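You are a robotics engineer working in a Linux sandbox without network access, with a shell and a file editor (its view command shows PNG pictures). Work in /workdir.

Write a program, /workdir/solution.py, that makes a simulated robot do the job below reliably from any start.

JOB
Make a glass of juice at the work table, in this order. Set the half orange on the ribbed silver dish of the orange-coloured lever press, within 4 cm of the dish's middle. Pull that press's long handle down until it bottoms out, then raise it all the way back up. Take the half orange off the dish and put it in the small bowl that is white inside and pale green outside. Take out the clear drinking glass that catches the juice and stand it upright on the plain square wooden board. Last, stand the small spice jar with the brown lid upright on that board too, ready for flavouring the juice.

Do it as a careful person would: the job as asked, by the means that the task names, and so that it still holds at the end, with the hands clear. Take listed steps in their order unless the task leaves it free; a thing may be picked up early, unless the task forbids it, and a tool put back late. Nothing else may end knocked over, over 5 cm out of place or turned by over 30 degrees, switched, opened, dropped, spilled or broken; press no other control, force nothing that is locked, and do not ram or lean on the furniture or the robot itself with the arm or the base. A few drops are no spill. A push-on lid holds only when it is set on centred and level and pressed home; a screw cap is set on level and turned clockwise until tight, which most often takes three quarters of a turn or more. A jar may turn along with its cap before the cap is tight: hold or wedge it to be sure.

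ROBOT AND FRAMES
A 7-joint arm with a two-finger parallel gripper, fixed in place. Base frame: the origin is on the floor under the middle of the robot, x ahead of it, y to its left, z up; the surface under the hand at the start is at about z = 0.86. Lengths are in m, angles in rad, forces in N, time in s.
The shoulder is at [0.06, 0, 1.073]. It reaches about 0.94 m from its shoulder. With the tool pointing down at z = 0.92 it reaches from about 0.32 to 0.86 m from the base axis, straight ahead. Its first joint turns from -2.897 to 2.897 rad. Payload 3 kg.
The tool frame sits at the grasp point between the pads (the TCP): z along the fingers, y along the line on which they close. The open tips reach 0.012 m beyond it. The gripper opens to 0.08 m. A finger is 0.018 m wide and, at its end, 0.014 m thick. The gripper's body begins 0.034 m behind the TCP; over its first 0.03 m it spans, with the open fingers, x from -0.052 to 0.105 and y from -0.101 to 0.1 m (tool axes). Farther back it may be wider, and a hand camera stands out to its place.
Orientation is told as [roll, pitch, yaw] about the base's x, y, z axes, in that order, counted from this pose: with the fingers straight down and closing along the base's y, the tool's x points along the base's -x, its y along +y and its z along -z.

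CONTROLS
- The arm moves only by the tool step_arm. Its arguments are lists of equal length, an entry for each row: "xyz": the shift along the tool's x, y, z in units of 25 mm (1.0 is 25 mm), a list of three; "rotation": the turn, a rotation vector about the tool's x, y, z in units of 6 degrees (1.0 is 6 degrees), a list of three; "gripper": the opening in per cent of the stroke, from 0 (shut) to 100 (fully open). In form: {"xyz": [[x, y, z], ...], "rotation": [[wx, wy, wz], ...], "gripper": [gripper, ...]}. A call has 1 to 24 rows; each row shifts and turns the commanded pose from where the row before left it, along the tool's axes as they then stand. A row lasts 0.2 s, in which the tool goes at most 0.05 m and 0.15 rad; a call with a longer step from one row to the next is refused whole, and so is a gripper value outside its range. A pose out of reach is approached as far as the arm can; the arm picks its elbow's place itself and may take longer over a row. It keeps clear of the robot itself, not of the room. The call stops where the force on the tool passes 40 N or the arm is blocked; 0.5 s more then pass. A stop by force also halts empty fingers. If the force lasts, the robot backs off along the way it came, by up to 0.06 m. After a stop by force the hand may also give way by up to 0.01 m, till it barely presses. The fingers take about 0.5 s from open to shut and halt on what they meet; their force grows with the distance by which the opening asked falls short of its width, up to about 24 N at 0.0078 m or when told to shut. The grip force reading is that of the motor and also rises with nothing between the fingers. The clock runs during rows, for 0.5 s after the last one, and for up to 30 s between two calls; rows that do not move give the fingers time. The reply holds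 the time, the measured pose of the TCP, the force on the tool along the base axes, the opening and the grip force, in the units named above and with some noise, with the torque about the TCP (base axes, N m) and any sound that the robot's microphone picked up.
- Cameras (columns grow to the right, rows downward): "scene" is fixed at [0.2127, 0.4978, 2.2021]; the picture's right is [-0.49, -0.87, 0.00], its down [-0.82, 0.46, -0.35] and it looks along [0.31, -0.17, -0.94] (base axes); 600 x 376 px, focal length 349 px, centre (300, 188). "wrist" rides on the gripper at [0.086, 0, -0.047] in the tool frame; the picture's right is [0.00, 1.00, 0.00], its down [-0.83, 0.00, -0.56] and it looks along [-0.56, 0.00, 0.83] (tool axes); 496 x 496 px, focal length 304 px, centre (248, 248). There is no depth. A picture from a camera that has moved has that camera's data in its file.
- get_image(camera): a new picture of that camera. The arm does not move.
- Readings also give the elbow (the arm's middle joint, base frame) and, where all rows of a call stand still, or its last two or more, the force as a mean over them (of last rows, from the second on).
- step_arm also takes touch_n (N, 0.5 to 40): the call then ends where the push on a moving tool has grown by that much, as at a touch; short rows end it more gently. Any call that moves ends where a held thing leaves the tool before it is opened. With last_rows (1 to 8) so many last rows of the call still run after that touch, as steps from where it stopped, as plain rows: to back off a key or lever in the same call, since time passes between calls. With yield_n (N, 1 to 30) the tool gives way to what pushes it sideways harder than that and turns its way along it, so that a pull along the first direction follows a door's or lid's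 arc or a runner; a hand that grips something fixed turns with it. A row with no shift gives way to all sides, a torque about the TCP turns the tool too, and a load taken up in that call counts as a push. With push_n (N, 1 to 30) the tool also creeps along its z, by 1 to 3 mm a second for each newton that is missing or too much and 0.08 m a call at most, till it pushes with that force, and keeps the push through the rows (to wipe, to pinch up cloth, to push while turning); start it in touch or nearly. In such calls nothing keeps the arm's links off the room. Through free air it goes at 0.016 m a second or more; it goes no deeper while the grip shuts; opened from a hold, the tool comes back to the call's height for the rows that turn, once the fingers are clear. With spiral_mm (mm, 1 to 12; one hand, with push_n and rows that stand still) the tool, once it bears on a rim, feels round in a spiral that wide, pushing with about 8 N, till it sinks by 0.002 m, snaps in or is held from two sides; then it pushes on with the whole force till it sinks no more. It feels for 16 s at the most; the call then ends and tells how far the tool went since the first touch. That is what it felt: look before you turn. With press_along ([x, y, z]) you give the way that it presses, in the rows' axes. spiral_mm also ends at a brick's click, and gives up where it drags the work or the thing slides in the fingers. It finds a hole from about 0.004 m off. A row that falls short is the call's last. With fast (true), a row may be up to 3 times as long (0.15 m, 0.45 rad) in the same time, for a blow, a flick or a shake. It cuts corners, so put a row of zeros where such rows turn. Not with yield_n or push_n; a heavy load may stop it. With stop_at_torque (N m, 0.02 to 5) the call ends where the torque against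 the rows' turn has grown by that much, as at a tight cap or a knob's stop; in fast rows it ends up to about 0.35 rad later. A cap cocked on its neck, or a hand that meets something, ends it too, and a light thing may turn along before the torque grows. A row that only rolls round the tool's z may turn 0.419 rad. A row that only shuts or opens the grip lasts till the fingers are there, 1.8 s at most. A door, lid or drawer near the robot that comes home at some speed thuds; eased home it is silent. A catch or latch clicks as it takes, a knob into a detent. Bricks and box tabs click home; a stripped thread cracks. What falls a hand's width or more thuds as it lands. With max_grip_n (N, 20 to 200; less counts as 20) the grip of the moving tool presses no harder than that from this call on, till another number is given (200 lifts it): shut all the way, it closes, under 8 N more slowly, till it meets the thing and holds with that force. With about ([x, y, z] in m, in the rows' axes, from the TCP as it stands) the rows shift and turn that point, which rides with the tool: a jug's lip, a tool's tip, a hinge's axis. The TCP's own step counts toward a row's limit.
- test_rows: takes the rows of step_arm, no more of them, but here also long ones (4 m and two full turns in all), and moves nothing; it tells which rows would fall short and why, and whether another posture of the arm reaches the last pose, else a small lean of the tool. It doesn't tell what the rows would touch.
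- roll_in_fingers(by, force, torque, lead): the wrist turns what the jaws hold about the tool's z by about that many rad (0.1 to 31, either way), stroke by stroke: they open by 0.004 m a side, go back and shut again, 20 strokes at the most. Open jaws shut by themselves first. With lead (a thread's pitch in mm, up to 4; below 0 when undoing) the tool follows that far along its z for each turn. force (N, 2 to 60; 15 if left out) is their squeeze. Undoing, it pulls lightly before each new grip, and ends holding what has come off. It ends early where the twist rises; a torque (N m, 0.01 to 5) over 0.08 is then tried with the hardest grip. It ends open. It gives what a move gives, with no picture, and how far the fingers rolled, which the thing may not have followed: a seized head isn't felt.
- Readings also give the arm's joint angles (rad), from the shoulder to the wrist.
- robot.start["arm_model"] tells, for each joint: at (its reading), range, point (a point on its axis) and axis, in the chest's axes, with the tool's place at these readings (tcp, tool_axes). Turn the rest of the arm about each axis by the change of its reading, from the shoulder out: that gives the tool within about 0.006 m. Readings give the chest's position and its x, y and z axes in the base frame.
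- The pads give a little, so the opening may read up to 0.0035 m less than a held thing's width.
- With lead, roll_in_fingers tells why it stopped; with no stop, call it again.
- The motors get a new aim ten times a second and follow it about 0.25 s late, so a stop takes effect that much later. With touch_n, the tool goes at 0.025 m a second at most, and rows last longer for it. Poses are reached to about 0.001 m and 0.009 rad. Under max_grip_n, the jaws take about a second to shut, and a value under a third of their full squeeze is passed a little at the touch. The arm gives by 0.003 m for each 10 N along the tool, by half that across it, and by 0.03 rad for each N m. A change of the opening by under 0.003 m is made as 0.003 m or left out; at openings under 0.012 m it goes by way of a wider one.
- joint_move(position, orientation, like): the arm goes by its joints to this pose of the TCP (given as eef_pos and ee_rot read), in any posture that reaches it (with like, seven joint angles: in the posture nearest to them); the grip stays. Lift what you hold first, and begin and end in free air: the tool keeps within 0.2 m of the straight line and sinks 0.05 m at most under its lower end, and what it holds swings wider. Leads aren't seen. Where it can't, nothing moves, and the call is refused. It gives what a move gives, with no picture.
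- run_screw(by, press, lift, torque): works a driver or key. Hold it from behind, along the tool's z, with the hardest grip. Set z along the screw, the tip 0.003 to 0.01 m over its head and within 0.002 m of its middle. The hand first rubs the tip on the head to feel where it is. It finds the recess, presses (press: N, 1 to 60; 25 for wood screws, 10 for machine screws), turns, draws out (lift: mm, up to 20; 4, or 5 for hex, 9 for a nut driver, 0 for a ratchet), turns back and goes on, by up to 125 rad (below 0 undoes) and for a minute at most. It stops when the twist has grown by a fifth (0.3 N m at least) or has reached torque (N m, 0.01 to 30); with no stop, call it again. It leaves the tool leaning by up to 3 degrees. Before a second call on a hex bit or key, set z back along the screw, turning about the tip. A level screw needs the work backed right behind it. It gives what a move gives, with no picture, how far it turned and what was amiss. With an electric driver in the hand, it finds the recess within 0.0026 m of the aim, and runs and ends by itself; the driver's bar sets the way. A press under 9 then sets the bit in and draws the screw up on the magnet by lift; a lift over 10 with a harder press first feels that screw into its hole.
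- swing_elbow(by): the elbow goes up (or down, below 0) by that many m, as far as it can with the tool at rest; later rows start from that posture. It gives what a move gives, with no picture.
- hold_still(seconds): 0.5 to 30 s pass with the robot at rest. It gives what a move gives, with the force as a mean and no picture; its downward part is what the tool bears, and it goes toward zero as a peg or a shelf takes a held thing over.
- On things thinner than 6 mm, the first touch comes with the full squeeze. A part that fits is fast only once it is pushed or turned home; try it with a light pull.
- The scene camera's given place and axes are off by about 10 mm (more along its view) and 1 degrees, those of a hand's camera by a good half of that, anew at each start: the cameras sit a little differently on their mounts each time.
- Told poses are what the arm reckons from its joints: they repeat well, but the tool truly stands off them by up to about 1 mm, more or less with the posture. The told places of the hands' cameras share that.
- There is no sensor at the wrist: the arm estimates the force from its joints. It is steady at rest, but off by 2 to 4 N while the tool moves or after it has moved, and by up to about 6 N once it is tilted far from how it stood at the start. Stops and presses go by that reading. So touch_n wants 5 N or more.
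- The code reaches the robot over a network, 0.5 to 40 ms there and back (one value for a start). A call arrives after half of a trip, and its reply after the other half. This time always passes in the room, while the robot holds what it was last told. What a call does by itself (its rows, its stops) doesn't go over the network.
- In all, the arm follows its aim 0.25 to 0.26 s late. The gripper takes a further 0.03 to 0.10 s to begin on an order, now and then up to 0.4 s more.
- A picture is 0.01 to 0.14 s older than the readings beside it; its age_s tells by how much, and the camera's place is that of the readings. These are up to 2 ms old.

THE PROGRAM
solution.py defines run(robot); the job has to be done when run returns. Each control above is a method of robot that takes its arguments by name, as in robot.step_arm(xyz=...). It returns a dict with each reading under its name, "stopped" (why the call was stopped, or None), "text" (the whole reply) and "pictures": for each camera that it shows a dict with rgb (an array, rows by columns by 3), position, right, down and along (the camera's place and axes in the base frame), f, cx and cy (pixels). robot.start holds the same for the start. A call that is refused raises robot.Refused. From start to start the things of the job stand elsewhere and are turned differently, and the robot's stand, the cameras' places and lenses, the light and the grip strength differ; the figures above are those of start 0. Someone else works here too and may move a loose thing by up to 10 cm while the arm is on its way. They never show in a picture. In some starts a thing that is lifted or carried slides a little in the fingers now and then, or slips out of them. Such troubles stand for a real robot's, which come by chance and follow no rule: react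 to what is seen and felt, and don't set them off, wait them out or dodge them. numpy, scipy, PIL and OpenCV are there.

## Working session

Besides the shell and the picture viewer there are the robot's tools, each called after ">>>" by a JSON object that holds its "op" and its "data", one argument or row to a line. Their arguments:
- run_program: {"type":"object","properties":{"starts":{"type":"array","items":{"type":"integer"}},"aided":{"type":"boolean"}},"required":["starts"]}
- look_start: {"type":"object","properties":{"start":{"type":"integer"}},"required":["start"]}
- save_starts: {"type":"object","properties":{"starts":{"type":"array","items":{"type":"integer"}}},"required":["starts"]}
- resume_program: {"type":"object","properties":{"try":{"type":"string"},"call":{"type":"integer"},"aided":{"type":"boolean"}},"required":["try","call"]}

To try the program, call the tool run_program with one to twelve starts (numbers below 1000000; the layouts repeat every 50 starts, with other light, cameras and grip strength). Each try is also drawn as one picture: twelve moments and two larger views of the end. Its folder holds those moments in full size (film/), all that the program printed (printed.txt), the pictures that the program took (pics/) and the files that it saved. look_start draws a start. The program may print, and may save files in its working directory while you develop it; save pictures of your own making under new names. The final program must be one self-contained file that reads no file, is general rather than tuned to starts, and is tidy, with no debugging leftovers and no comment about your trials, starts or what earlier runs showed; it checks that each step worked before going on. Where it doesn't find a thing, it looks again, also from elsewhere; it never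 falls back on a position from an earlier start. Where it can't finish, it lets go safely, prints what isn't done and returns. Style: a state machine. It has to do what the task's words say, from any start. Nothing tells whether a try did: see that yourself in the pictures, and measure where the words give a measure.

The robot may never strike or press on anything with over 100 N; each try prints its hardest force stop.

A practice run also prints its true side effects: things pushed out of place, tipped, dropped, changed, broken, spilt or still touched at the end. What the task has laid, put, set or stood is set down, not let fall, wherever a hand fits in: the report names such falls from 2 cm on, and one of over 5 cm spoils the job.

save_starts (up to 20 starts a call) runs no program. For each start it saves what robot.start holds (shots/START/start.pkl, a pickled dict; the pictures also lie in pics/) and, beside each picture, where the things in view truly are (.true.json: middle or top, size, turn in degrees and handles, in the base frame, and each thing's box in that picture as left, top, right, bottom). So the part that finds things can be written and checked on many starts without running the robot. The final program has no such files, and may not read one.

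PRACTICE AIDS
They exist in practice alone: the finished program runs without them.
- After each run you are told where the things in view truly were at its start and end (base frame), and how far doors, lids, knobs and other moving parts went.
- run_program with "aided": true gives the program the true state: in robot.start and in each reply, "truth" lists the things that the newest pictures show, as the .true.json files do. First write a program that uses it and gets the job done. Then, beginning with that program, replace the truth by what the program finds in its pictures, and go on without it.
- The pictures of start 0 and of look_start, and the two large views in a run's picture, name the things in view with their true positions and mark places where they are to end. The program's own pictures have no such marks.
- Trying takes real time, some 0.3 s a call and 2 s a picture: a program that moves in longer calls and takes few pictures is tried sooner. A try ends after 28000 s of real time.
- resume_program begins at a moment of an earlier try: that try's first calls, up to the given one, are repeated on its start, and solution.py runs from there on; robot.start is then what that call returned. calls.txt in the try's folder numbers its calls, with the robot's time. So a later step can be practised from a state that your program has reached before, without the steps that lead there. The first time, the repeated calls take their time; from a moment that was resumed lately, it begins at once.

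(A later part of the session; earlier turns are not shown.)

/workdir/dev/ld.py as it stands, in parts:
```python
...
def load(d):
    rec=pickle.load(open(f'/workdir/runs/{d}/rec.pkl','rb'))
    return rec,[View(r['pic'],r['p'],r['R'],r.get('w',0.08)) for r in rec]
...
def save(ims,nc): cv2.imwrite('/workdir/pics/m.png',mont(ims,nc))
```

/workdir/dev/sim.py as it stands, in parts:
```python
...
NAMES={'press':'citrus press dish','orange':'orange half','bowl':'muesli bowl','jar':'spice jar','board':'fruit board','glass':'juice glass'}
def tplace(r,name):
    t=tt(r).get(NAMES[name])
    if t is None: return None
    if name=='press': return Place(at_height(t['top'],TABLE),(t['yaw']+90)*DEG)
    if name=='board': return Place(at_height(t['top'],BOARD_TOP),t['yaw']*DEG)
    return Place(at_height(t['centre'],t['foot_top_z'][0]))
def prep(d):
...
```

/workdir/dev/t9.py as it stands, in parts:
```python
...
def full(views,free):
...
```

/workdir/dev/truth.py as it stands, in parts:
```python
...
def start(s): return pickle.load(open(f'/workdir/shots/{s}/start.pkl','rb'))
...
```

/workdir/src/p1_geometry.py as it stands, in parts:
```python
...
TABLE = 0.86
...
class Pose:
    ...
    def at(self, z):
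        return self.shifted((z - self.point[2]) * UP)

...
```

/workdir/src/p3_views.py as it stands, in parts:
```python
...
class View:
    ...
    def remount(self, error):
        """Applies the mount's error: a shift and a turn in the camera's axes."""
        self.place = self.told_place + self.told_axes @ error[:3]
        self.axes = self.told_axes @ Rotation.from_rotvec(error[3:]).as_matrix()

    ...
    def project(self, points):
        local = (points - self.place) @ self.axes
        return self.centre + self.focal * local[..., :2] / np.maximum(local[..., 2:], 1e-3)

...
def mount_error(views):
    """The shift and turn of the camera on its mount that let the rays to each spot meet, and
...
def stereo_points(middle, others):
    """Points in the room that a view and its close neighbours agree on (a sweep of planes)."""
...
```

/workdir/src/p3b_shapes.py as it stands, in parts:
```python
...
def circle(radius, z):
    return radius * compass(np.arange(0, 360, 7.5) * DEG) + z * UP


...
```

```bash
cd /workdir; cat src/p5_plan.py src/p6_job.py; cat dev/hook.py
```

```text
# ---------------------------------------------------------------------------------------------
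# What stands on the table, and ways between those things
# ---------------------------------------------------------------------------------------------
class Room:
    """The things of the job as upright cylinders, and all else as a map of distances."""
    CORNER, CELL, CELLS = np.array([-0.2, -1.1, TABLE - 0.02]), 0.008, (175, 280, 80)
    # Cylinders: ahead of the thing's middle, radius, foot and top above the thing's own foot.
    SHAPES = {
        "orange": [(0, ORANGE_RADIUS, 0, ORANGE_RADIUS)],
        "bowl": [(0, BOWL_RADIUS, 0, BOWL_HEIGHT)],
        "jar": [(0, JAR_RADIUS, 0, JAR_HEIGHT)],
        "glass": [(0, GLASS_RADIUS, 0, GLASS_HEIGHT)],
        "dish": [(0, DISH_RADIUS, 0.135, 0.169)],
        "press": [(0.08, 0.035, 0, 0.235)],
        "lever": [(0.085, 0.045, 0.255, 0.35), (0.12, 0.022, 0.28, 0.37),
                  (0.16, 0.022, 0.35, 0.42), (0.188, 0.022, 0.39, 0.49)],
    }

    def __init__(self):
        self.places = {}
        self.points = np.zeros((0, 3))
        self.distances = None

    def cylinders(self, without=()):
        """Rows of x, y, radius, foot and top."""
        rows = []
        for name, shape in self.SHAPES.items():
            place = self.places.get("press" if name in ("dish", "lever") else name)
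            if place is not None and name not in without:
                rows += [(*place.local(ahead, 0, 0)[:2], radius, place.point[2] + foot,
                          place.point[2] + top) for ahead, radius, foot, top in shape]
        return np.array(rows).reshape(-1, 5)

    def from_things(self, points, without=()):
        """Distance of each point from the nearest thing of the job; below zero inside it."""
        cylinders, points = self.cylinders(without), points[..., None, :]
        out = np.linalg.norm(points[..., :2] - cylinders[:, :2], axis=-1) - cylinders[:, 2]
        over = np.maximum(cylinders[:, 3] - points[..., 2], points[..., 2] - cylinders[:, 4])
        outside = np.hypot(np.maximum(out, 0), np.maximum(over, 0))
        return (outside + np.minimum(np.maximum(out, over), 0)).min(-1, initial=1.0)

    def add_points(self, points):
        raised = (points[:, 2] > TABLE + 0.028) & (np.hypot(*(points - ARM_AXIS).T[:2]) > 0.2)
        self.points = np.concatenate([self.points, points[raised]])
        self.distances = None

    def note(self, name, place):
        """Records where a thing is; what was seen of it there no longer counts as clutter."""
        self.places[name] = place
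        own = self.from_things(self.points) < 0.022
        if own.any():
            self.points, self.distances = self.points[~own], None

    def clearance(self, centres, radii, without=()):
        """Least distance of each set of spheres from everything but the table itself."""
        if self.distances is None:
            edges = [low + self.CELL * (np.arange(n + 1) - 0.5) for low, n in zip(self.CORNER, self.CELLS)]
            solid = np.histogramdd(self.points, edges)[0] >= 3
            for _ in range(2):  # what is seen from above has some thickness
                solid[..., :-1] |= solid[..., 1:].copy()
            self.distances = distance_transform_edt(~solid, self.CELL)
        cells = np.moveaxis((centres - self.CORNER) / self.CELL, -1, 0)
        clutter = map_coordinates(self.distances, cells, order=1, mode="nearest")
        return (np.minimum(clutter, self.from_things(centres, without)) - radii).min(-1)


class Planner:
    """Picks among hand poses and ways to them by reach and by room to spare."""
    ROOMY, EASY = 0.035, 0.4

    def __init__(self, arm, room):
        self.arm, self.room = arm, room

    def trace(self, ways, joints, hand=None, without=()):
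        """Follows ways of equal length in the model. Gives the last postures and, for each pose
        on the way, the strain on the joints and the hand's clearance."""
        model, strain, clear = self.arm.model, [], []
        for poses in zip(*ways):
            points, axes = np.array([p.point for p in poses]), Pose.stacked_axes(poses)
            joints, miss = model.approach(joints, points, axes)
            tight = np.maximum(0, 1 - model.slack(joints) / self.EASY)
            strain.append(tight ** 2 + 20 * (miss > 0.002))
            clear.append(np.ones(len(ways)) if hand is None else
                         self.room.clearance(*model.spheres(joints, hand), without))
        return joints, np.array(strain), np.array(clear)

    def crowding(self, clear):
        return np.maximum(0, 1 - clear / self.ROOMY) ** 2 * 3 + 10 * (clear < 0)

    def detours(self, start, end):
        """Ways from start to end, each by one point between, with a cost for their length."""
        first, last = bearing(start.point), bearing(end.point)
        middles = [(start.point + end.point) / 2]
        middles += [ARM_AXIS + radius * compass(heading) for radius in (0.30, 0.40, 0.52)
                    for heading in (first, (first + last) / 2, last, last + 0.3 * np.sign(last - first))]
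        ways, costs = [], []
        for middle, rise, share in product(middles, (0, 0.05, 0.13), (0.5, 1.0)):
            height = max(start.point[2], end.point[2]) + rise
            turned = between(start, end, 2)[int(share)]
            via = turned.shifted(at_height(middle, height) - turned.point)
            way = [start.at(start.point[2] + rise), via, end.at(end.point[2] + rise), end]
            length = sum(np.linalg.norm(a.point - b.point) for a, b in zip([start] + way, way))
            ways.append(way)
            costs.append(length + 2 * rise)
        return ways, costs

    def choose(self, approaches, penalties=None, without=()):
        """Each approach is a list of poses: where to arrive, then how to close in. Gives the best
        one and a way to its first pose. While closing in, the named things may be neared."""
        arm = self.arm
        hand = np.concatenate([hand_spheres(arm.width), arm.load])
        penalties = np.zeros(len(approaches)) if penalties is None else np.array(penalties)

        def closing_cost(chosen, joints):
            ways = [[approaches[i][0]] + route(approaches[i], 2) for i in chosen]
            _, strain, clear = self.trace(ways, joints, hand, without)
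            return penalties[chosen] + strain.max(0) + self.crowding(clear).max(0), clear.min(0)

        everyone = np.arange(len(approaches))
        joints = self.trace([between(arm.pose, a[0], 6) for a in approaches],
                            np.tile(arm.joints, (len(approaches), 1)))[0]
        favourites = np.argsort(closing_cost(everyone, joints)[0])[:4]
        chosen, ways, lengths = [], [], []
        for i in favourites:
            more, costs = self.detours(arm.pose, approaches[i][0])
            chosen, ways, lengths = chosen + [i] * len(more), ways + more, lengths + costs
        poses = [w[:1] + route(w[:3], 7) + w[3:] for w in ways]
        joints, strain, clear = self.trace(poses, np.tile(arm.joints, (len(ways), 1)), hand)
        closing, closest = closing_cost(np.array(chosen), joints)
        crowding = self.crowding(clear)
        total = closing + lengths + strain.max(0) + crowding.max(0) + crowding.mean(0)
        best = int(np.argmin(total))
        self.last = (total[best], closing[best], closest[best], clear[:, best].min(), strain[:, best].max())
        if max(strain[:, best].max(), closing[best]) >= 20:
            raise Trouble("there is no way within reach")
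        return approaches[chosen[best]], ways[best]


# ---------------------------------------------------------------------------------------------
# The job
# ---------------------------------------------------------------------------------------------
ORANGE_PITCH = 70 * DEG     # leaning back, the hand fits between the dish and the raised lever
ORANGE_GRIP = 0.016         # height of the grip above the cut face
PEEL_GRIP = 0.021           # higher, so that the half hangs deep into the bowl
GLASS_PITCH = 170 * DEG     # nearly level, with the camera on top
GLASS_GRIP = 0.081
SQUEEZE_FORCE = 27.0
SPOT_OFFSET = 0.047         # from the board's middle to where a thing is stood


def handle_frame(press, angle):
    """The tool pose whose fingers straddle the press's handle from the right-hand side, with the
    lever pulled forward by the given angle."""
    back, left = compass(press.heading), compass(press.heading + np.pi / 2)
    swing = Rotation.from_rotvec(-angle * left).as_matrix()
    along_handle = swing @ (0.276 * back + 0.961 * UP)
    slant = max(0.0, 25 * DEG - 0.4 * angle)
    fingers = np.cos(slant) * left + np.sin(slant) * np.cross(left, along_handle)
    point = press.local(0.08, 0, DISH_TOP + 0.05) + swing @ (0.110 * back + 0.242 * UP)
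    axes = unit([along_handle, np.cross(fingers, along_handle), fingers]).T
    return Frame(point + 0.002 * fingers, axes)


def jar_grip(pitch):
    """Height of the grip that takes the jar's body and leaves the lid clear of the palm."""
    lean = abs(pitch - np.pi / 2)
    return JAR_HEIGHT - (0.032 - LID_RADIUS * np.sin(lean)) / np.cos(lean)


class Job:
    """A state machine: each state does one step, checks it and names the next state."""
    TRIES = 5

    def __init__(self, robot):
        self.arm = Arm(robot)
        self.room = Room()
        self.eyes = Eyes(self.arm, self.room)
        self.planner = Planner(self.arm, self.room)
        self.places = self.room.places
        self.held = None
        self.taken_from = None
        self.squeezes = 0
        self.todo = ["press the half orange", "put it in the bowl", "stand the glass on the board",
                     "stand the jar on the board"]

    def run(self):
        state, visits = self.survey, {}
        while state is not None:
            visits[state] = visits.get(state, 0) + 1
            if visits[state] > self.TRIES:
                self.give_up()
                return
            try:
                state = state()
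            except (Trouble, self.arm.robot.Refused) as trouble:
                print(f"{state.__name__}: {trouble}")
                state = self.recover(state)

    # ----- moving and handling ---------------------------------------------------------------
    def move(self, poses, **options):
        self.expect_free(self.arm.travel(poses, **options))

    def expect_free(self, stopped):
        if self.held and not self.holding():
            raise Trouble(f"the {self.held} has left the fingers")
        if stopped:
            raise Trouble(stopped)

    def go_to(self, *choices):
        """Goes to the best of the given poses by a free way."""
        self.follow_way(self.planner.choose([[pose, pose] for pose in choices])[1])

    def follow_way(self, way):
        self.move(way, **(dict(stride=0.022, twist=0.10) if self.held else {}))

    def holding(self):
        return self.arm.width > self.arm.opening + 0.0007 and self.arm.width > 0.03

    def hover(self, name, options, without):
        """Goes to where work on a thing begins and checks from there that it is still in its
        place. options(place) lists (approach, penalty); the approach to take is returned."""
        for _ in range(5):
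            place = self.places[name]
            approach, way = self.planner.choose(*zip(*options(place)), without)
            self.follow_way(way)
            seen = self.eyes.locate(name, [self.eyes.look()], place)
            if seen is None:
                self.search(name)
                continue
            self.room.note(name, seen)
            if gap(seen.point, place.point) < 0.012:
                return [pose.shifted(seen.point - place.point) for pose in approach]
        raise Trouble(f"the {name} does not stay in its place")

    def search(self, name):
        raise Trouble(f"the {name} is not to be seen")

    def grasp(self, name, pose, force, widths, lift):
        """Closes on a thing at the hand's present pose and lifts it a little."""
        arm, place = self.arm, self.places[name]
        arm.set_opening(0.0, max_grip_n=force)
        if not widths[0] < arm.width < widths[1]:
            raise Trouble(f"the fingers missed the {name}")
        self.held, self.taken_from = name, pose
        _, radius, _, height = Room.SHAPES[name][0]
        middles = [place.point + z * UP for z in np.linspace(radius / 2, height - radius / 2, 3)]
        arm.load = np.c_[(np.array(middles) - arm.point) @ arm.axes, [0.9 * radius] * 3]
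        self.grip_height = arm.point[2] - place.point[2]
        del self.places[name]
        self.move([pose.shifted(lift * UP)], stride=0.006)

    def set_down(self, pose, early=0.02):
        """Lowers the held thing, slowly at the last, until it stands."""
        arm = self.arm
        self.move([pose.shifted(early * UP)], stride=0.012)
        arm.travel([pose.shifted(-0.002 * UP)], stride=0.0012, touch_n=6)
        self.expect_free(None)

    def let_go(self, foot, opening=STROKE):
        self.arm.set_opening(opening)
        self.room.note(self.held, Place(foot))
        self.held, self.arm.load = None, NO_LOAD

    def recover(self, state):
        return None

    def give_up(self):
        print("Not done: " + ", ".join(self.todo))

    # ----- the states ------------------------------------------------------------------------
    def survey(self):
        """Looks over the whole table, calibrates the camera and finds the things of the job."""
        arm, eyes = self.arm, self.eyes
        headings = np.array([50, 17, -16, -49]) * DEG
        triples = [eyes.triple(heading) for heading in headings[::1 if bearing(arm.point) > 0 else -1]]
        eyes.calibrate()
        for triple in triples:
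            eyes.measure_depth(triple)
        views = [view for triple in triples for view in triple]
        for name in ("press", "orange", "bowl", "jar", "board"):
            place = eyes.locate(name, views)
            self.room.note(name, place) if place else self.search(name)
        self.room.note("glass", Place(at_height(self.places["press"].point, PLINTH_TOP)))
        self.inspect_press()
        return self.take_orange

    def inspect_press(self):
        """Looks at the press from the front and renews its place."""
        press = self.places["press"]
        self.go_to(Pose(press.local(-0.15, 0, DISH_TOP + 0.14), press.heading, 76 * DEG))
        self.arm.raise_elbow()
        view = self.eyes.look()
        seen = self.eyes.locate("press", [view], press)
        self.room.note("press", seen) if seen else self.search("press")
        return view

    def pick_orange(self, height):
        """Takes the half orange from the table or from the dish."""
        def from_above(place):
            for turn in np.arange(-105, 200, 15) * DEG:
                pose = Pose(place.point + height * UP, bearing(place.point) + turn, ORANGE_PITCH)
                yield [pose.shifted(0.08 * UP), pose.shifted(0.04 * UP), pose], 0.1 * abs(turn)

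        def from_the_front(place):
            pose = Pose(place.point + height * UP, self.places["press"].heading, ORANGE_PITCH)
            above = pose.shifted(0.03 * UP)
            yield [above.shifted(0.02 * UP - 0.09 * compass(pose.heading)), above, pose], 0

        on_dish = self.places["orange"].point[2] > DISH_TOP - 0.02
        start, above, pose = self.hover("orange", from_the_front if on_dish else from_above,
                                        ("orange", "dish", "lever") if on_dish else ("orange",))
        self.move([above], stride=0.02)
        self.arm.travel([pose], stride=0.004, touch_n=7)
        self.grasp("orange", self.arm.pose, 20, (0.058, 0.078), 0.025)
        if on_dish:
            self.move([self.arm.pose.shifted(-0.11 * compass(pose.heading))], stride=0.02)

    def take_orange(self):
        self.pick_orange(ORANGE_GRIP)
        return self.load_press

    def load_press(self):
        """Sets the half orange on the middle of the dish."""
        press = self.places["press"]
        pose = Pose(at_height(press.point, DISH_TOP + self.grip_height), press.heading, ORANGE_PITCH)
        above = pose.shifted(0.024 * UP)
        front = above.shifted(-0.12 * compass(press.heading))
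        self.go_to(front)
        self.move([above], stride=0.015)
        self.set_down(pose)
        self.let_go(at_height(press.point, DISH_TOP))
        self.move([above.shifted(0.01 * UP), front.shifted(0.02 * UP)], stride=0.02)
        seen = self.eyes.locate("orange", [self.inspect_press()], self.places["orange"])
        self.room.note("orange", seen) if seen else self.search("orange")
        centred = gap(self.places["orange"].point, self.places["press"].point) < 0.012
        return self.squeeze if centred else self.take_orange

    def squeeze(self):
        """Pulls the handle down as far as it goes, lets the juice run and raises the handle."""
        arm, press = self.arm, self.places["press"]
        front, top = arm.pose, handle_frame(press, 0)
        way_in = [front.at(DISH_TOP + 0.3), top.backed(0.07).shifted(-0.12 * compass(press.heading)),
                  top.backed(0.07)]
        self.expect_free(arm.follow(way_in))
        self.expect_free(arm.follow([top], stride=0.005, touch_n=8))
        arm.set_opening(0.032)
        arc = [handle_frame(press, angle) for angle in np.arange(3, 91, 3) * DEG]
        self.expect_free(arm.follow(arc, stride=0.016))
        self.bear_down(arc[-1].axes[:, 1])
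        arm.follow(arc[::-1], stride=0.016)
        arm.follow([handle_frame(press, -1.0 * DEG)], stride=0.003)
        arm.set_opening(STROKE)
        self.expect_free(arm.follow([top.backed(0.07)], stride=0.015))
        self.expect_free(arm.follow(way_in[1::-1]))
        self.move([front])
        view = self.inspect_press()
        self.todo.pop(0)
        return self.take_peel

    def bear_down(self, closing_line):
        arm = self.arm
        down = -np.sign(closing_line[2])
        idle, push = arm.force, 0.0
        for _ in range(40):
            if push > SQUEEZE_FORCE - 0.5:
                break
            step = np.clip(0.0004 * (SQUEEZE_FORCE - push), 0.001, 0.004 if push < 15 else 0.002)
            arm.step([np.array([0, down * step / 0.025, 0, 0, 0, 0])])
            push = (arm.force - idle) @ (-down * closing_line)
            self.log(push, idle)
        arm.rest(5)
        self.log((arm.force - idle) @ (-down * closing_line), idle)

    def take_peel(self):
        self.pick_orange(PEEL_GRIP)
        return self.fill_bowl

    def fill_bowl(self):
        """Lowers the pressed half into the bowl as far as the fingers fit, and lets go."""
        def options(bowl):
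            rim = bowl.point + BOWL_HEIGHT * UP
            for turn, pitch in product(np.arange(-110, 195, 10) * DEG,
                                       np.array([45, 55, 70, 85, 100, 115, 130]) * DEG):
                pose = Pose(rim + (0.006 * np.cos(pitch) ** 2 - 0.0015) * UP, bearing(rim) + turn, pitch)
                poses = [(pose, (pitch - ORANGE_PITCH) ** 2 + 0.2 * (1 - np.cos(turn)))]
                if pitch < 60 * DEG:  # where something overhangs the bowl, stay over the near rim
                    poses.append((pose.shifted(0.016 * UP - 0.025 * compass(pose.heading)), 1.7))
                for pose, penalty in poses:
                    above = pose.shifted(0.022 * UP)
                    yield [above.backed(0.095), above, pose], penalty

        arm = self.arm
        start, above, pose = self.hover("bowl", options, ("bowl",))
        self.move([above], stride=0.01)
        arm.travel([pose], stride=0.003, touch_n=6)
        self.expect_free(arm.point[2] > pose.point[2] + 0.012 and "the hand is held up over the bowl")
        for _ in range(5):
            arm.set_opening(0.0705)
            arm.set_opening(0.0645)
            if not self.holding():
                break
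            arm.travel([arm.pose.shifted(0.003 * UP)])
        self.let_go(self.places["bowl"].point + 0.02 * UP, arm.opening)
        self.move([above, start], stride=0.012)
        arm.set_opening(STROKE)
        self.eyes.look()
        self.todo.pop(0)
        return self.take_glass

    def take_glass(self):
        """Takes the glass by its upper part, from the side, and draws it out."""
        def options(glass):
            for turn in np.arange(-55, 1, 5) * DEG:
                heading = self.places["press"].heading + turn
                pose = Pose(glass.point + GLASS_GRIP * UP - 0.006 * compass(heading), heading + np.pi, GLASS_PITCH)
                yield [pose.shifted(-0.11 * compass(heading)), pose], 0

        start, pose = self.hover("glass", options, ("glass", "dish", "press"))
        self.move([pose.shifted(0.6 * (start.point - pose.point))], stride=0.02)
        self.move([pose], stride=0.005, touch_n=7)
        self.grasp("glass", pose, 200, (0.058, 0.072), 0.006)
        self.move([start.shifted(0.006 * UP), start.shifted(0.025 * UP)], stride=0.012)
        return self.stand_glass

    def stand_glass(self):
        def options(board):
            outward = bearing(board.point)
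            for side, turn in product(np.arange(-90, 91, 45) * DEG, np.arange(-90, 1, 10) * DEG):
                spot = board.point + SPOT_OFFSET * compass(outward + side)
                ahead = compass(outward + turn)
                pose = Pose(spot + self.grip_height * UP - 0.006 * ahead, outward + turn + np.pi, GLASS_PITCH)
                above = pose.shifted(0.03 * UP)
                yield [above.shifted(0.03 * UP - 0.12 * ahead), above, pose], 0.2 * abs(side)

        start, above, pose = self.hover("board", options, ())
        ahead = -compass(pose.heading)
        self.move([above], stride=0.015)
        self.set_down(pose)
        self.let_go(at_height(pose.point + 0.006 * ahead, BOARD_TOP))
        self.move([pose.shifted(-0.06 * ahead), start], stride=0.015)
        self.eyes.look()
        self.todo.pop(0)
        return self.take_jar

    def take_jar(self):
        """Takes the jar from above by its body, at a lean that also reaches the board."""
        def options(jar):
            for turn, pitch in product(np.arange(-105, 200, 15) * DEG, np.array([72, 90]) * DEG):
                pose = Pose(jar.point + jar_grip(pitch) * UP, bearing(jar.point) + turn, pitch)
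                far = gap(self.places["board"].point, ARM_AXIS) > 0.76
                yield ([pose.shifted(0.09 * UP), pose.shifted(0.05 * UP), pose],
                       0.1 * abs(turn) + (2 * (pitch > 80 * DEG) if far else 0.5 * (pitch < 80 * DEG)))

        start, above, pose = self.hover("jar", options, ("jar",))
        self.move([above], stride=0.02)
        self.arm.travel([pose], stride=0.005, touch_n=7)
        self.grasp("jar", self.arm.pose, 200, (0.036, 0.05), 0.04)
        return self.stand_jar

    def stand_jar(self):
        def options(board):
            for side, turn in product(np.arange(0, 360, 30) * DEG, np.arange(-105, 200, 15) * DEG):
                spot = board.point + SPOT_OFFSET * compass(side)
                pose = Pose(spot + self.grip_height * UP, bearing(spot) + turn, self.taken_from.pitch)
                if gap(spot, self.places["glass"].point) > 0.075:
                    yield [pose.shifted(0.09 * UP), pose.shifted(0.03 * UP), pose], 0.1 * abs(turn)

        start, above, pose = self.hover("board", options, ())
        self.set_down(pose)
        self.let_go(at_height(pose.point, BOARD_TOP), 0.062)
        self.move([above, start], stride=0.015)
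        self.arm.set_opening(STROKE)
        self.eyes.look()
        self.todo.pop(0)
        return self.final_check

    def final_check(self):
        self.eyes.triple(bearing(self.places["board"].point), self.go_to)
        return None


def run(robot):
    Job(robot).run()

# ---- development hooks
import pickle, traceback, sys, time as _time
NAMES={'press':'citrus press dish','orange':'orange half','bowl':'muesli bowl','jar':'spice jar','board':'fruit board','glass':'juice glass'}
REC=[]; TRUE={}; JOB=[]; LOG=[]
def true_place(name):
    t=TRUE.get(NAMES[name])
    if t is None: return None
    if name=='press': return Place(at_height(t['top'],TABLE),(t['yaw']+90)*DEG)
    if name=='board': return Place(at_height(t['top'],BOARD_TOP),t['yaw']*DEG)
    return Place(at_height(t['centre'],t['foot_top_z'][0]))
def _truth(reply):
    for t in reply.get('truth') or []:
        if t['name']=='fruit board' and 'top' not in t: continue
        old=TRUE.get(t['name']); k='top' if 'top' in t else 'centre'
        if old and JOB and t['name'] in NAMES.values() and k in old and gap(old[k],t[k])>0.02 and t['name']!='citrus press lever' and NAMES.get(JOB[0].held)!=t['name'] and not old.get('_held'):
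            print('  MOVED',t['name'],old[k],t[k],'tcp',JOB[0].arm.point.round(2),'t',reply.get('t'))
        TRUE[t['name']]=dict(t,_held=bool(JOB and NAMES.get(JOB[0].held)==t['name']))
_read=Arm.read
def read(self,reply):
    _read(self,reply); _truth(reply); self.t=reply['t']; self.reply=reply
    LOG.append((self.t,STATE[0],self.point,self.force,self.width,self.grip_force,self.stopped,self.joints,{k:(v.get('centre'),v.get('tilt'),v.get('now')) for k,v in TRUE.items()}))
    if self.stopped and 'changed by' not in self.stopped: print('  stop',STATE[0],self.t,self.point.round(3),self.force,self.stopped[:70])
Arm.read=read
STATE=['']
_view=Eyes.view_of
def view_of(self,reply):
    _truth(reply); a=self.arm; v=_view(self,reply); v.index=len(REC)
    REC.append(dict(tag=STATE[0],pic=reply['pictures']['wrist'],p=a.point,R=a.axes,q=a.joints,w=a.width,load=a.load,truth=[dict(t) for t in TRUE.values()],seen=[t['name'] for t in reply.get('truth') or []],t=a.t,held=JOB[0].held if JOB else None,places={k:(p.point.copy(),p.heading) for k,p in self.room.places.items()}))
    return v
Eyes.view_of=view_of
if USE_TRUTH: Eyes.locate=lambda self,name,views,near=None:true_place(name)
_choose=Planner.choose
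def choose(self,approaches,*a):
    r=_choose(self,approaches,*a); p=r[0][0]
    if self.last[0]>2.5: print('  plan',STATE[0],'turn',round((unwound(p)-bearing(p.point))/DEG),'pitch',round(p.pitch/DEG),np.round(self.last,3))
    return r
Planner.choose=choose
PUSH=[]
def log(self,push,idle): PUSH.append((round(float(push),1),round(self.arm.grip_force,1),TRUE.get('citrus press lever',{}).get('now')))
Job.log=log
def _state(n):
    f=getattr(Job,n)
    def g(self):
        STATE[0]=n; r=f(self)
        if n=='squeeze': print('  push',PUSH[-1],'lever',TRUE.get('citrus press lever',{}).get('now'))
        return r
    g.__name__=n; setattr(Job,n,g)
for n in 'survey take_orange load_press squeeze take_peel fill_bowl take_glass stand_glass take_jar stand_jar final_check'.split(): _state(n)
def run(robot):
    job=Job(robot); JOB.append(job)
    try: job.run()
    finally: pickle.dump(REC,open('rec.pkl','wb')); pickle.dump((LOG,PUSH),open('log.pkl','wb'))
```

```bash
cd /workdir/dev; cat ld.py sim.py t8.py; ls ../runs | tr '\n' ' '; ls ../runs/026_start41; sed -n 1,60p t15.py
```

```text
import sys,pickle,time,glob,json
sys.path.insert(0,'/workdir/dev')
for f in sorted(glob.glob('/workdir/src/p[1-4]*.py')): exec(compile(open(f).read(),f,'exec'))
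from mont import mont
def load(d):
    rec=pickle.load(open(f'/workdir/runs/{d}/rec.pkl','rb'))
    return rec,[View(r['pic'],r['p'],r['R'],r.get('w',0.08)) for r in rec]
def tt(r): return {t['name']:t for t in (r['truth'] or [])}
def save(ims,nc): cv2.imwrite('/workdir/pics/m.png',mont(ims,nc))
from ld import *
import os
for f in ['p5_plan.py','p6_job.py']: exec(compile(open('/workdir/src/'+f).read(),f,'exec'))
NAMES={'press':'citrus press dish','orange':'orange half','bowl':'muesli bowl','jar':'spice jar','board':'fruit board','glass':'juice glass'}
def tplace(r,name):
    t=tt(r).get(NAMES[name])
    if t is None: return None
    if name=='press': return Place(at_height(t['top'],TABLE),(t['yaw']+90)*DEG)
    if name=='board': return Place(at_height(t['top'],BOARD_TOP),t['yaw']*DEG)
    return Place(at_height(t['centre'],t['foot_top_z'][0]))
def prep(d):
    rec,V=load(d); fn=f'/workdir/runs/{d}/prep.pkl'
    if not os.path.exists(fn):
        e=mount_error(V[:13])
        for v in V: v.remount(e)
        pts=[stereo_points(V[i+1],[V[i],V[i+2]]) for i in (1,4,7,10)]
        pickle.dump((e,pts),open(fn,'wb'))
    e,pts=pickle.load(open(fn,'rb'))
    for v in V: v.remount(e)
    return rec,V,pts
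class FakeArm:
    def __init__(s,d,r):
        st=pickle.load(open(f"/workdir/shots/{int(d.split('start')[1])%50}/start.pkl",'rb'))
        s.model=ArmModel(st); s.joints=r['q']; s.point=r['p']; s.axes=r['R']; s.pose=Pose.from_axes(r['p'],r['R']); s.opening=s.width=0.08; s.load=NO_LOAD
def world(d,k):
    rec,V,pts=prep(d); room=Room()
    for p in pts: room.add_points(p)
    for n in NAMES:
        room.note(n,tplace(rec[12],n))
    arm=FakeArm(d,rec[min(k,len(rec)-1)])
    return rec,V,room,arm,Planner(arm,room)
from sim import *
from t7 import fixz
D=['022_start1','022_start17','023_start0','023_start14','023_start18','023_start2','023_start20','023_start28','023_start3','023_start34','023_start49','023_start9','024_start24','026_start36','026_start41','023_start30']
def vis(v,n,pl): return np.mean([v.at(v.open,v.project(placed(outline(v,p,pl)[0],pl.point[None],[pl.heading])))[1].mean() for p in PARTS[n][:1]])
def report(rec,V):
    o=''
    for ks,n,kt in ((range(1,13),'press',12),([13],'press',13),(range(1,13),'orange',12),([14],'orange',14),([17],'orange',17),([18],'bowl',18),([20],'glass',19),([23],'jar',22)):
        if max(ks)>=len(rec): continue
        t=tplace(rec[kt],n); vs=[V[k] for k in ks if vis(V[k],n,t)>.7]
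        if not vs: o+=' |    --    '; continue
        f,s=fit(vs,PARTS[n],t,swing=n=='press'); d=f.point-t.point; r=vs[0].axes[:,0]; a=np.cross(UP,r)
        o+=f' |{d@r*1000:5.1f}{d@a*1000:5.1f}'
    return o
if __name__=='__main__':
  for d in D:
    rec,V=load(d); t0=time.time(); e=mount_error(V[1:13]+V[:1]+V[13:13+int(sys.argv[1])][:1] if int(sys.argv[1]) else V[1:13]+V[:1]) if 0 else mount_error(V[1:13]+V[:1]); t1=time.time()-t0
    for v in V: v.remount(e)
    pts=[stereo_points(V[i+1],[V[i],V[i+2]]) for i in (1,4,7,10)]
    e2=fixz(V,pts); print(f'{d[4:]:8s}',f'{t1:.1f}s',(e2*1000).round().astype(int),f'dz{np.linalg.norm(e2-e)*1000:3.0f}',report(rec,V))
002_start1 005_start1 006_start30 007_start30 008_start30 009_start1 010_start1 011_start1 011_start14 011_start3 011_start4 011_start6 012_start3 013_start3 014_start3 015_start3 016_start3 017_start3 018_start31 019_start20 019_start30 020_start17 020_start20 020_start30 020_start36 021_start1 021_start17 022_start1 022_start17 023_start0 023_start14 023_start18 023_start2 023_start20 023_start28 023_start3 023_start30 023_start34 023_start41 023_start49 023_start9 024_start17 024_start20 024_start24 024_start3 024_start30 024_start34 024_start36 024_start41 025_start20 025_start36 025_start41 026_start28 026_start30 026_start36 026_start41 026_start5 calls.txt
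film
film.png
log.pkl
pics
prep.pkl
printed.txt
rec.pkl
solution.py
from sim import *
ims=[]
for d in ['026_start30','026_start5']:
    rec,V=load(d); print(rec[13]['p'],rec[14]['p'])
    for k in (13,14): ims.append(cv2.resize(V[k].rgb[:,:,::-1],None,fx=.6,fy=.6,interpolation=cv2.INTER_AREA))
save(ims,4)
```

```bash
cd /workdir/dev; cat > v1.py <<'E'
from sim import *
rec,V=load(sys.argv[1])
ks=[int(a) for a in sys.argv[2].split(',')]
save([V[k].rgb[:,:,::-1] for k in ks],int(sys.argv[3]) if len(sys.argv)>3 else 3)
E
python v1.py 026_start41 2,5,8,11,13,14,15,16,17,18,19,20 4; python - <<'E'
import pickle,numpy as np
T=pickle.load(open('/workdir/dev/T50.pkl','rb'))
print(type(T), len(T))
k=list(T)[0] if isinstance(T,dict) else 0
print(T[k] if not isinstance(T[k],dict) else list(T[k].items())[:2])
E
```

```text
<class 'dict'> 50
[('orange half', {'name': 'orange half', 'centre': [0.415, 0.175, 0.878], 'size': [0.074, 0.074, 0.037], 'yaw': -29.0, 'tilt': 0, 'foot_top_z': [0.86, 0.897], 'box': [337, 221, 356, 240]}), ('citrus press dish', {'name': 'citrus press dish', 'top': [0.655, 0.33, 1.029], 'size': [0.07, 0.07], 'yaw': -90.0})]
```

View /workdir/pics/m.png

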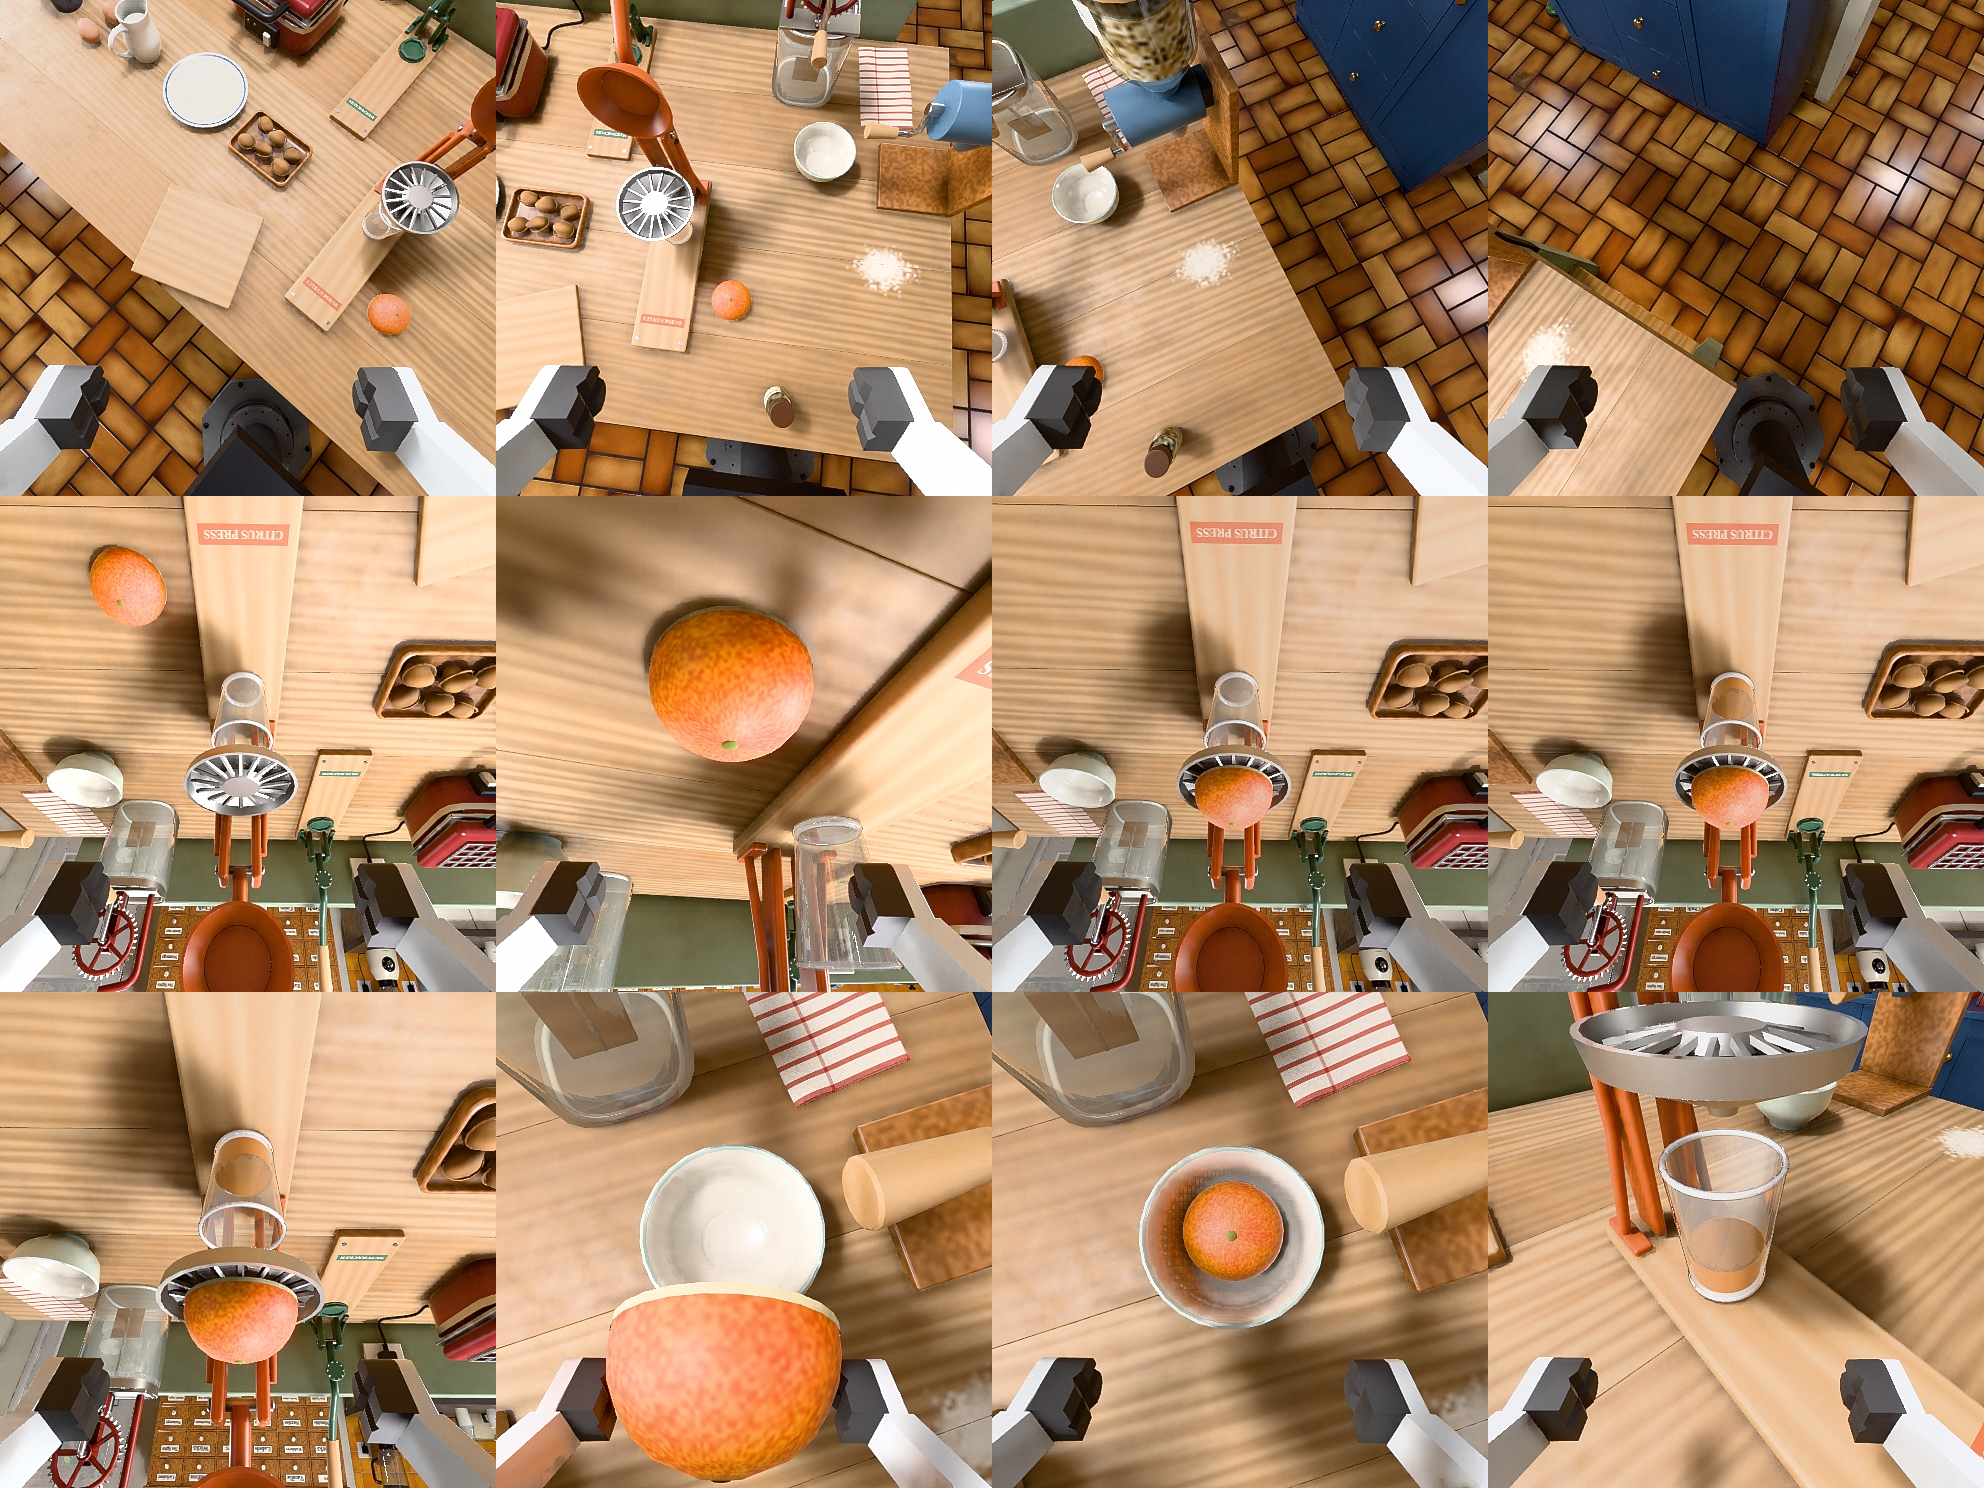

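```bash
cd /workdir/dev; cat > v2.py <<'E'
from sim import *
T=pickle.load(open('T50.pkl','rb'))
for n,t in NAMES.items():
    P=np.array([(T[k][t].get('centre') or T[k][t].get('top')) for k in T if t in T[k]])
    r=np.hypot(P[:,0]-.06,P[:,1]); b=np.degrees(np.arctan2(P[:,1],P[:,0]-.06))
    print(n,len(P),'r',r.min().round(2),r.max().round(2),'b',b.min().round(),b.max().round(),'x',P[:,0].min(),P[:,0].max(),'y',P[:,1].min(),P[:,1].max())
print(sorted({n for k in T for n in T[k]}))
S=[pickle.load(open(f'/workdir/shots/{k}/start.pkl','rb')) for k in range(50)]
print(np.array([s['eef_pos'] for s in S]).min(0),np.array([s['eef_pos'] for s in S]).max(0))
print(np.array([s['ee_rot'] for s in S]).min(0),np.array([s['ee_rot'] for s in S]).max(0))
print(sorted(round(s['pictures']['wrist']['f']) for s in S))
E
python v2.py
```

```text
press 50 r 0.55 0.68 b -28.0 31.0 x 0.59 0.661 y -0.301 0.33
orange 50 r 0.27 0.5 b -45.0 56.0 x 0.289 0.537 y -0.291 0.357
bowl 50 r 0.48 0.82 b -55.0 17.0 x 0.496 0.86 y -0.645 0.214
jar 50 r 0.21 0.56 b -79.0 43.0 x 0.131 0.617 y -0.482 0.261
board 50 r 0.53 0.86 b 7.0 68.0 x 0.327 0.697 y 0.074 0.776
glass 50 r 0.55 0.68 b -28.0 31.0 x 0.59 0.661 y -0.301 0.33
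['citrus press dish', 'citrus press lever', 'fruit board', 'juice glass', 'muesli bowl', 'orange half', 'spice jar']
[ 0.0963 -0.1839  1.4179] [0.4695 0.3929 1.4993]
[-0.004 -0.003 -0.005] [0.002 0.007 0.002]
[304, 304, 304, 304, 304, 304, 304, 304, 304, 304, 304, 304, 304, 304, 304, 304, 304, 304, 304, 304, 304, 304, 304, 304, 304, 304, 304, 304, 304, 304, 304, 304, 304, 304, 304, 304, 304, 304, 304, 304, 304, 304, 304, 304, 304, 304, 304, 304, 304, 304]
```

```bash
cd /workdir/dev; python -c "import matplotlib" ; cat > s1.py <<'E'
from sim import *
import os
D=['022_start1','022_start17','023_start0','023_start14','023_start18','023_start2','023_start20','023_start28','023_start3','023_start34','023_start49','023_start9','024_start24','026_start36','026_start41','023_start30','026_start5','024_start17','024_start3','024_start34']
if __name__=='__main__':
  out={}
  for d in D:
    rec,V=load(d); e=mount_error(V[1:13])
    for v in V: v.remount(e)
    pts=[stereo_points(V[i+1],[V[i],V[i+2]]) for i in (1,4,7,10)]
    pickle.dump((e,pts),open(f'/workdir/runs/{d}/prep.pkl','wb'))
    tones=[]
    for p,i in zip(pts,(2,5,8,11)):
        q=p[np.abs(p[:,2]-TABLE)<0.008]
        t=V[i].at(V[i].tones,V[i].project(q[None,:30000]))[0][0] if len(q) else np.zeros((0,3))
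        tones.append(t)
    print(d,len(rec),[ (len(t),)+tuple(np.median(t,0).round(2).tolist()) for t in tones if len(t)>50].__repr__().replace('000000','')[:0], ' '.join('%5d %.2f %.2f %.2f |'%(len(t),*np.median(t,0)) for t in tones if len(t)>50))
E
python s1.py
```

```text
022_start1 29  17279 5.20 0.41 0.18 | 18443 5.12 0.44 0.19 | 11054 5.08 0.42 0.18 |  2538 5.06 0.42 0.19 |
022_start17 29  15032 5.34 0.45 0.22 | 20316 5.38 0.43 0.16 | 17506 5.29 0.48 0.23 |  5982 5.27 0.48 0.24 |
023_start0 29  18768 5.19 0.41 0.17 | 21420 5.11 0.46 0.18 | 14091 5.09 0.45 0.18 |  2848 5.20 0.41 0.17 |
023_start14 29  17572 5.34 0.36 0.20 | 18512 5.16 0.42 0.22 | 14318 5.15 0.40 0.22 |  2686 5.18 0.39 0.21 |
023_start18 29  21274 5.11 0.48 0.22 | 21217 5.00 0.53 0.24 | 15482 4.97 0.52 0.24 |  4202 4.97 0.49 0.23 |
023_start2 29  13875 5.16 0.36 0.16 | 20103 5.11 0.41 0.17 | 14205 5.03 0.39 0.17 |  3867 4.94 0.38 0.17 |
023_start20 29   7493 5.16 0.40 0.18 | 17923 5.26 0.41 0.18 | 19426 5.27 0.42 0.18 | 19789 5.38 0.37 0.17 |
023_start28 29   3642 5.37 0.39 0.18 | 10874 5.30 0.37 0.17 | 13243 5.31 0.42 0.18 | 16146 5.25 0.46 0.19 |
023_start3 29  18622 5.16 0.43 0.19 | 22783 5.04 0.49 0.20 | 14309 5.06 0.47 0.20 |  2019 5.02 0.44 0.19 |
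023_start34 29   2068 5.40 0.39 0.16 | 13221 5.43 0.34 0.11 | 19032 5.35 0.43 0.19 | 17630 5.47 0.27 0.09 |
023_start49 29  20719 5.13 0.42 0.22 | 18935 5.06 0.45 0.22 | 20716 4.94 0.47 0.23 | 10275 4.94 0.47 0.24 |
023_start9 29  14605 5.28 0.38 0.17 | 14412 5.16 0.44 0.18 | 13843 5.08 0.41 0.18 |  2855 5.15 0.41 0.18 |
024_start24 29  20561 5.13 0.39 0.17 | 21739 5.08 0.42 0.17 | 13176 5.05 0.38 0.16 |  3961 4.96 0.41 0.18 |
026_start36 29  18993 5.30 0.39 0.18 | 21517 5.15 0.45 0.20 | 15144 5.15 0.44 0.19 |  3552 5.11 0.41 0.19 |
026_start41 29  19028 5.28 0.40 0.19 | 22075 5.21 0.48 0.22 | 14940 5.16 0.46 0.21 |  3926 5.19 0.45 0.21 |
023_start30 29  14819 5.09 0.55 0.23 | 19921 5.13 0.54 0.23 | 12888 5.16 0.48 0.21 |  4729 5.15 0.50 0.22 |
026_start5 15  20089 5.29 0.32 0.13 | 22707 5.23 0.35 0.14 | 15219 5.16 0.35 0.14 |  4318 5.17 0.33 0.14 |
024_start17 29  20264 5.34 0.45 0.22 | 18367 5.37 0.45 0.18 | 17147 5.29 0.48 0.23 |  6060 5.27 0.47 0.24 |
024_start3 29  18984 5.17 0.42 0.19 | 21340 5.04 0.49 0.20 | 14397 5.05 0.47 0.20 |  2146 5.04 0.43 0.19 |
024_start34 29   1954 5.40 0.38 0.16 | 12939 5.43 0.34 0.11 | 19165 5.35 0.42 0.18 | 17828 5.45 0.29 0.10 |Traceback (most recent call last):
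  File "<string>", line 1, in <module>
    import matplotlib
ModuleNotFoundError: No module named 'matplotlib'
```

```bash
cd /workdir/dev; cat > s2.py <<'E'
from sim import *
from s1 import D
def table_tone(V,pts):
    return np.median(np.concatenate([V[i].at(V[i].tones,V[i].project(p[np.abs(p[:,2]-TABLE)<0.008][None,::5]))[0][0] for p,i in zip(pts,(2,5,8,11)) if (np.abs(p[:,2]-TABLE)<0.008).any()]),0)
def disc(r,z): return np.concatenate([circle(q,z) for q in np.linspace(.15*r,r,5)])
IN={'orange':DOME[96:]*0.9,'bowl':disc(.05,.061),'jar':disc(.014,.087),'press':disc(.05,.169)}
if __name__=='__main__':
  S={n:[] for n in list(IN)+['table']}
  for d in D[:17]:
    rec,V,pts=prep(d); T=table_tone(V,pts)
    for n,ks in (('orange',[2,5,8,11,13,14]),('bowl',[2,5,8,11,18]),('jar',[2,5,8,11,23]),('press',[2,5,8,11,13])):
        for k in ks:
            if k>=len(rec): continue
            t=tplace(rec[12 if k<15 else k],n); x,s=V[k].at(V[k].tones,V[k].project((t.point+IN[n])[None])); S[n].append(x[s]-T)
    for p,i in zip(pts,(2,5,8,11)):
        q=p[np.abs(p[:,2]-TABLE)<0.008][None,::40]
        if q.shape[1]: S['table'].append(V[i].at(V[i].tones,V[i].project(q))[0][0]-T)
  ims=[]
  for (a,b,ra,rb) in ((1,2,(-.8,1.4),(-.5,.9)),(1,0,(-.8,1.4),(-2.2,.6)),(2,0,(-.5,.9),(-2.2,.6))):
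    im=np.full((600,600,3),255,np.uint8)
    for g in np.arange(-2.2,1.5,.2):
        x=int((g-ra[0])/(ra[1]-ra[0])*600); y=600-int((g-rb[0])/(rb[1]-rb[0])*600); c=(0,0,0) if abs(g)<.01 else (225,225,225)
        cv2.line(im,(x,0),(x,600),c); cv2.line(im,(0,y),(600,y),c)
    for n,c in (('table',(0,170,0)),('press',(130,130,130)),('bowl',(255,100,0)),('orange',(0,130,255)),('jar',(160,0,160))):
        X=np.concatenate(S[n]); X=X[np.random.permutation(len(X))[:5000]]
        x=((X[:,a]-ra[0])/(ra[1]-ra[0])*600).astype(int).clip(0,599); y=(600-(X[:,b]-rb[0])/(rb[1]-rb[0])*600).astype(int).clip(0,599); im[y,x]=c; im[y,(x+1).clip(0,599)]=c
    ims.append(im)
  save(ims,3)
E
python s2.py
```

```text
(no output)
```

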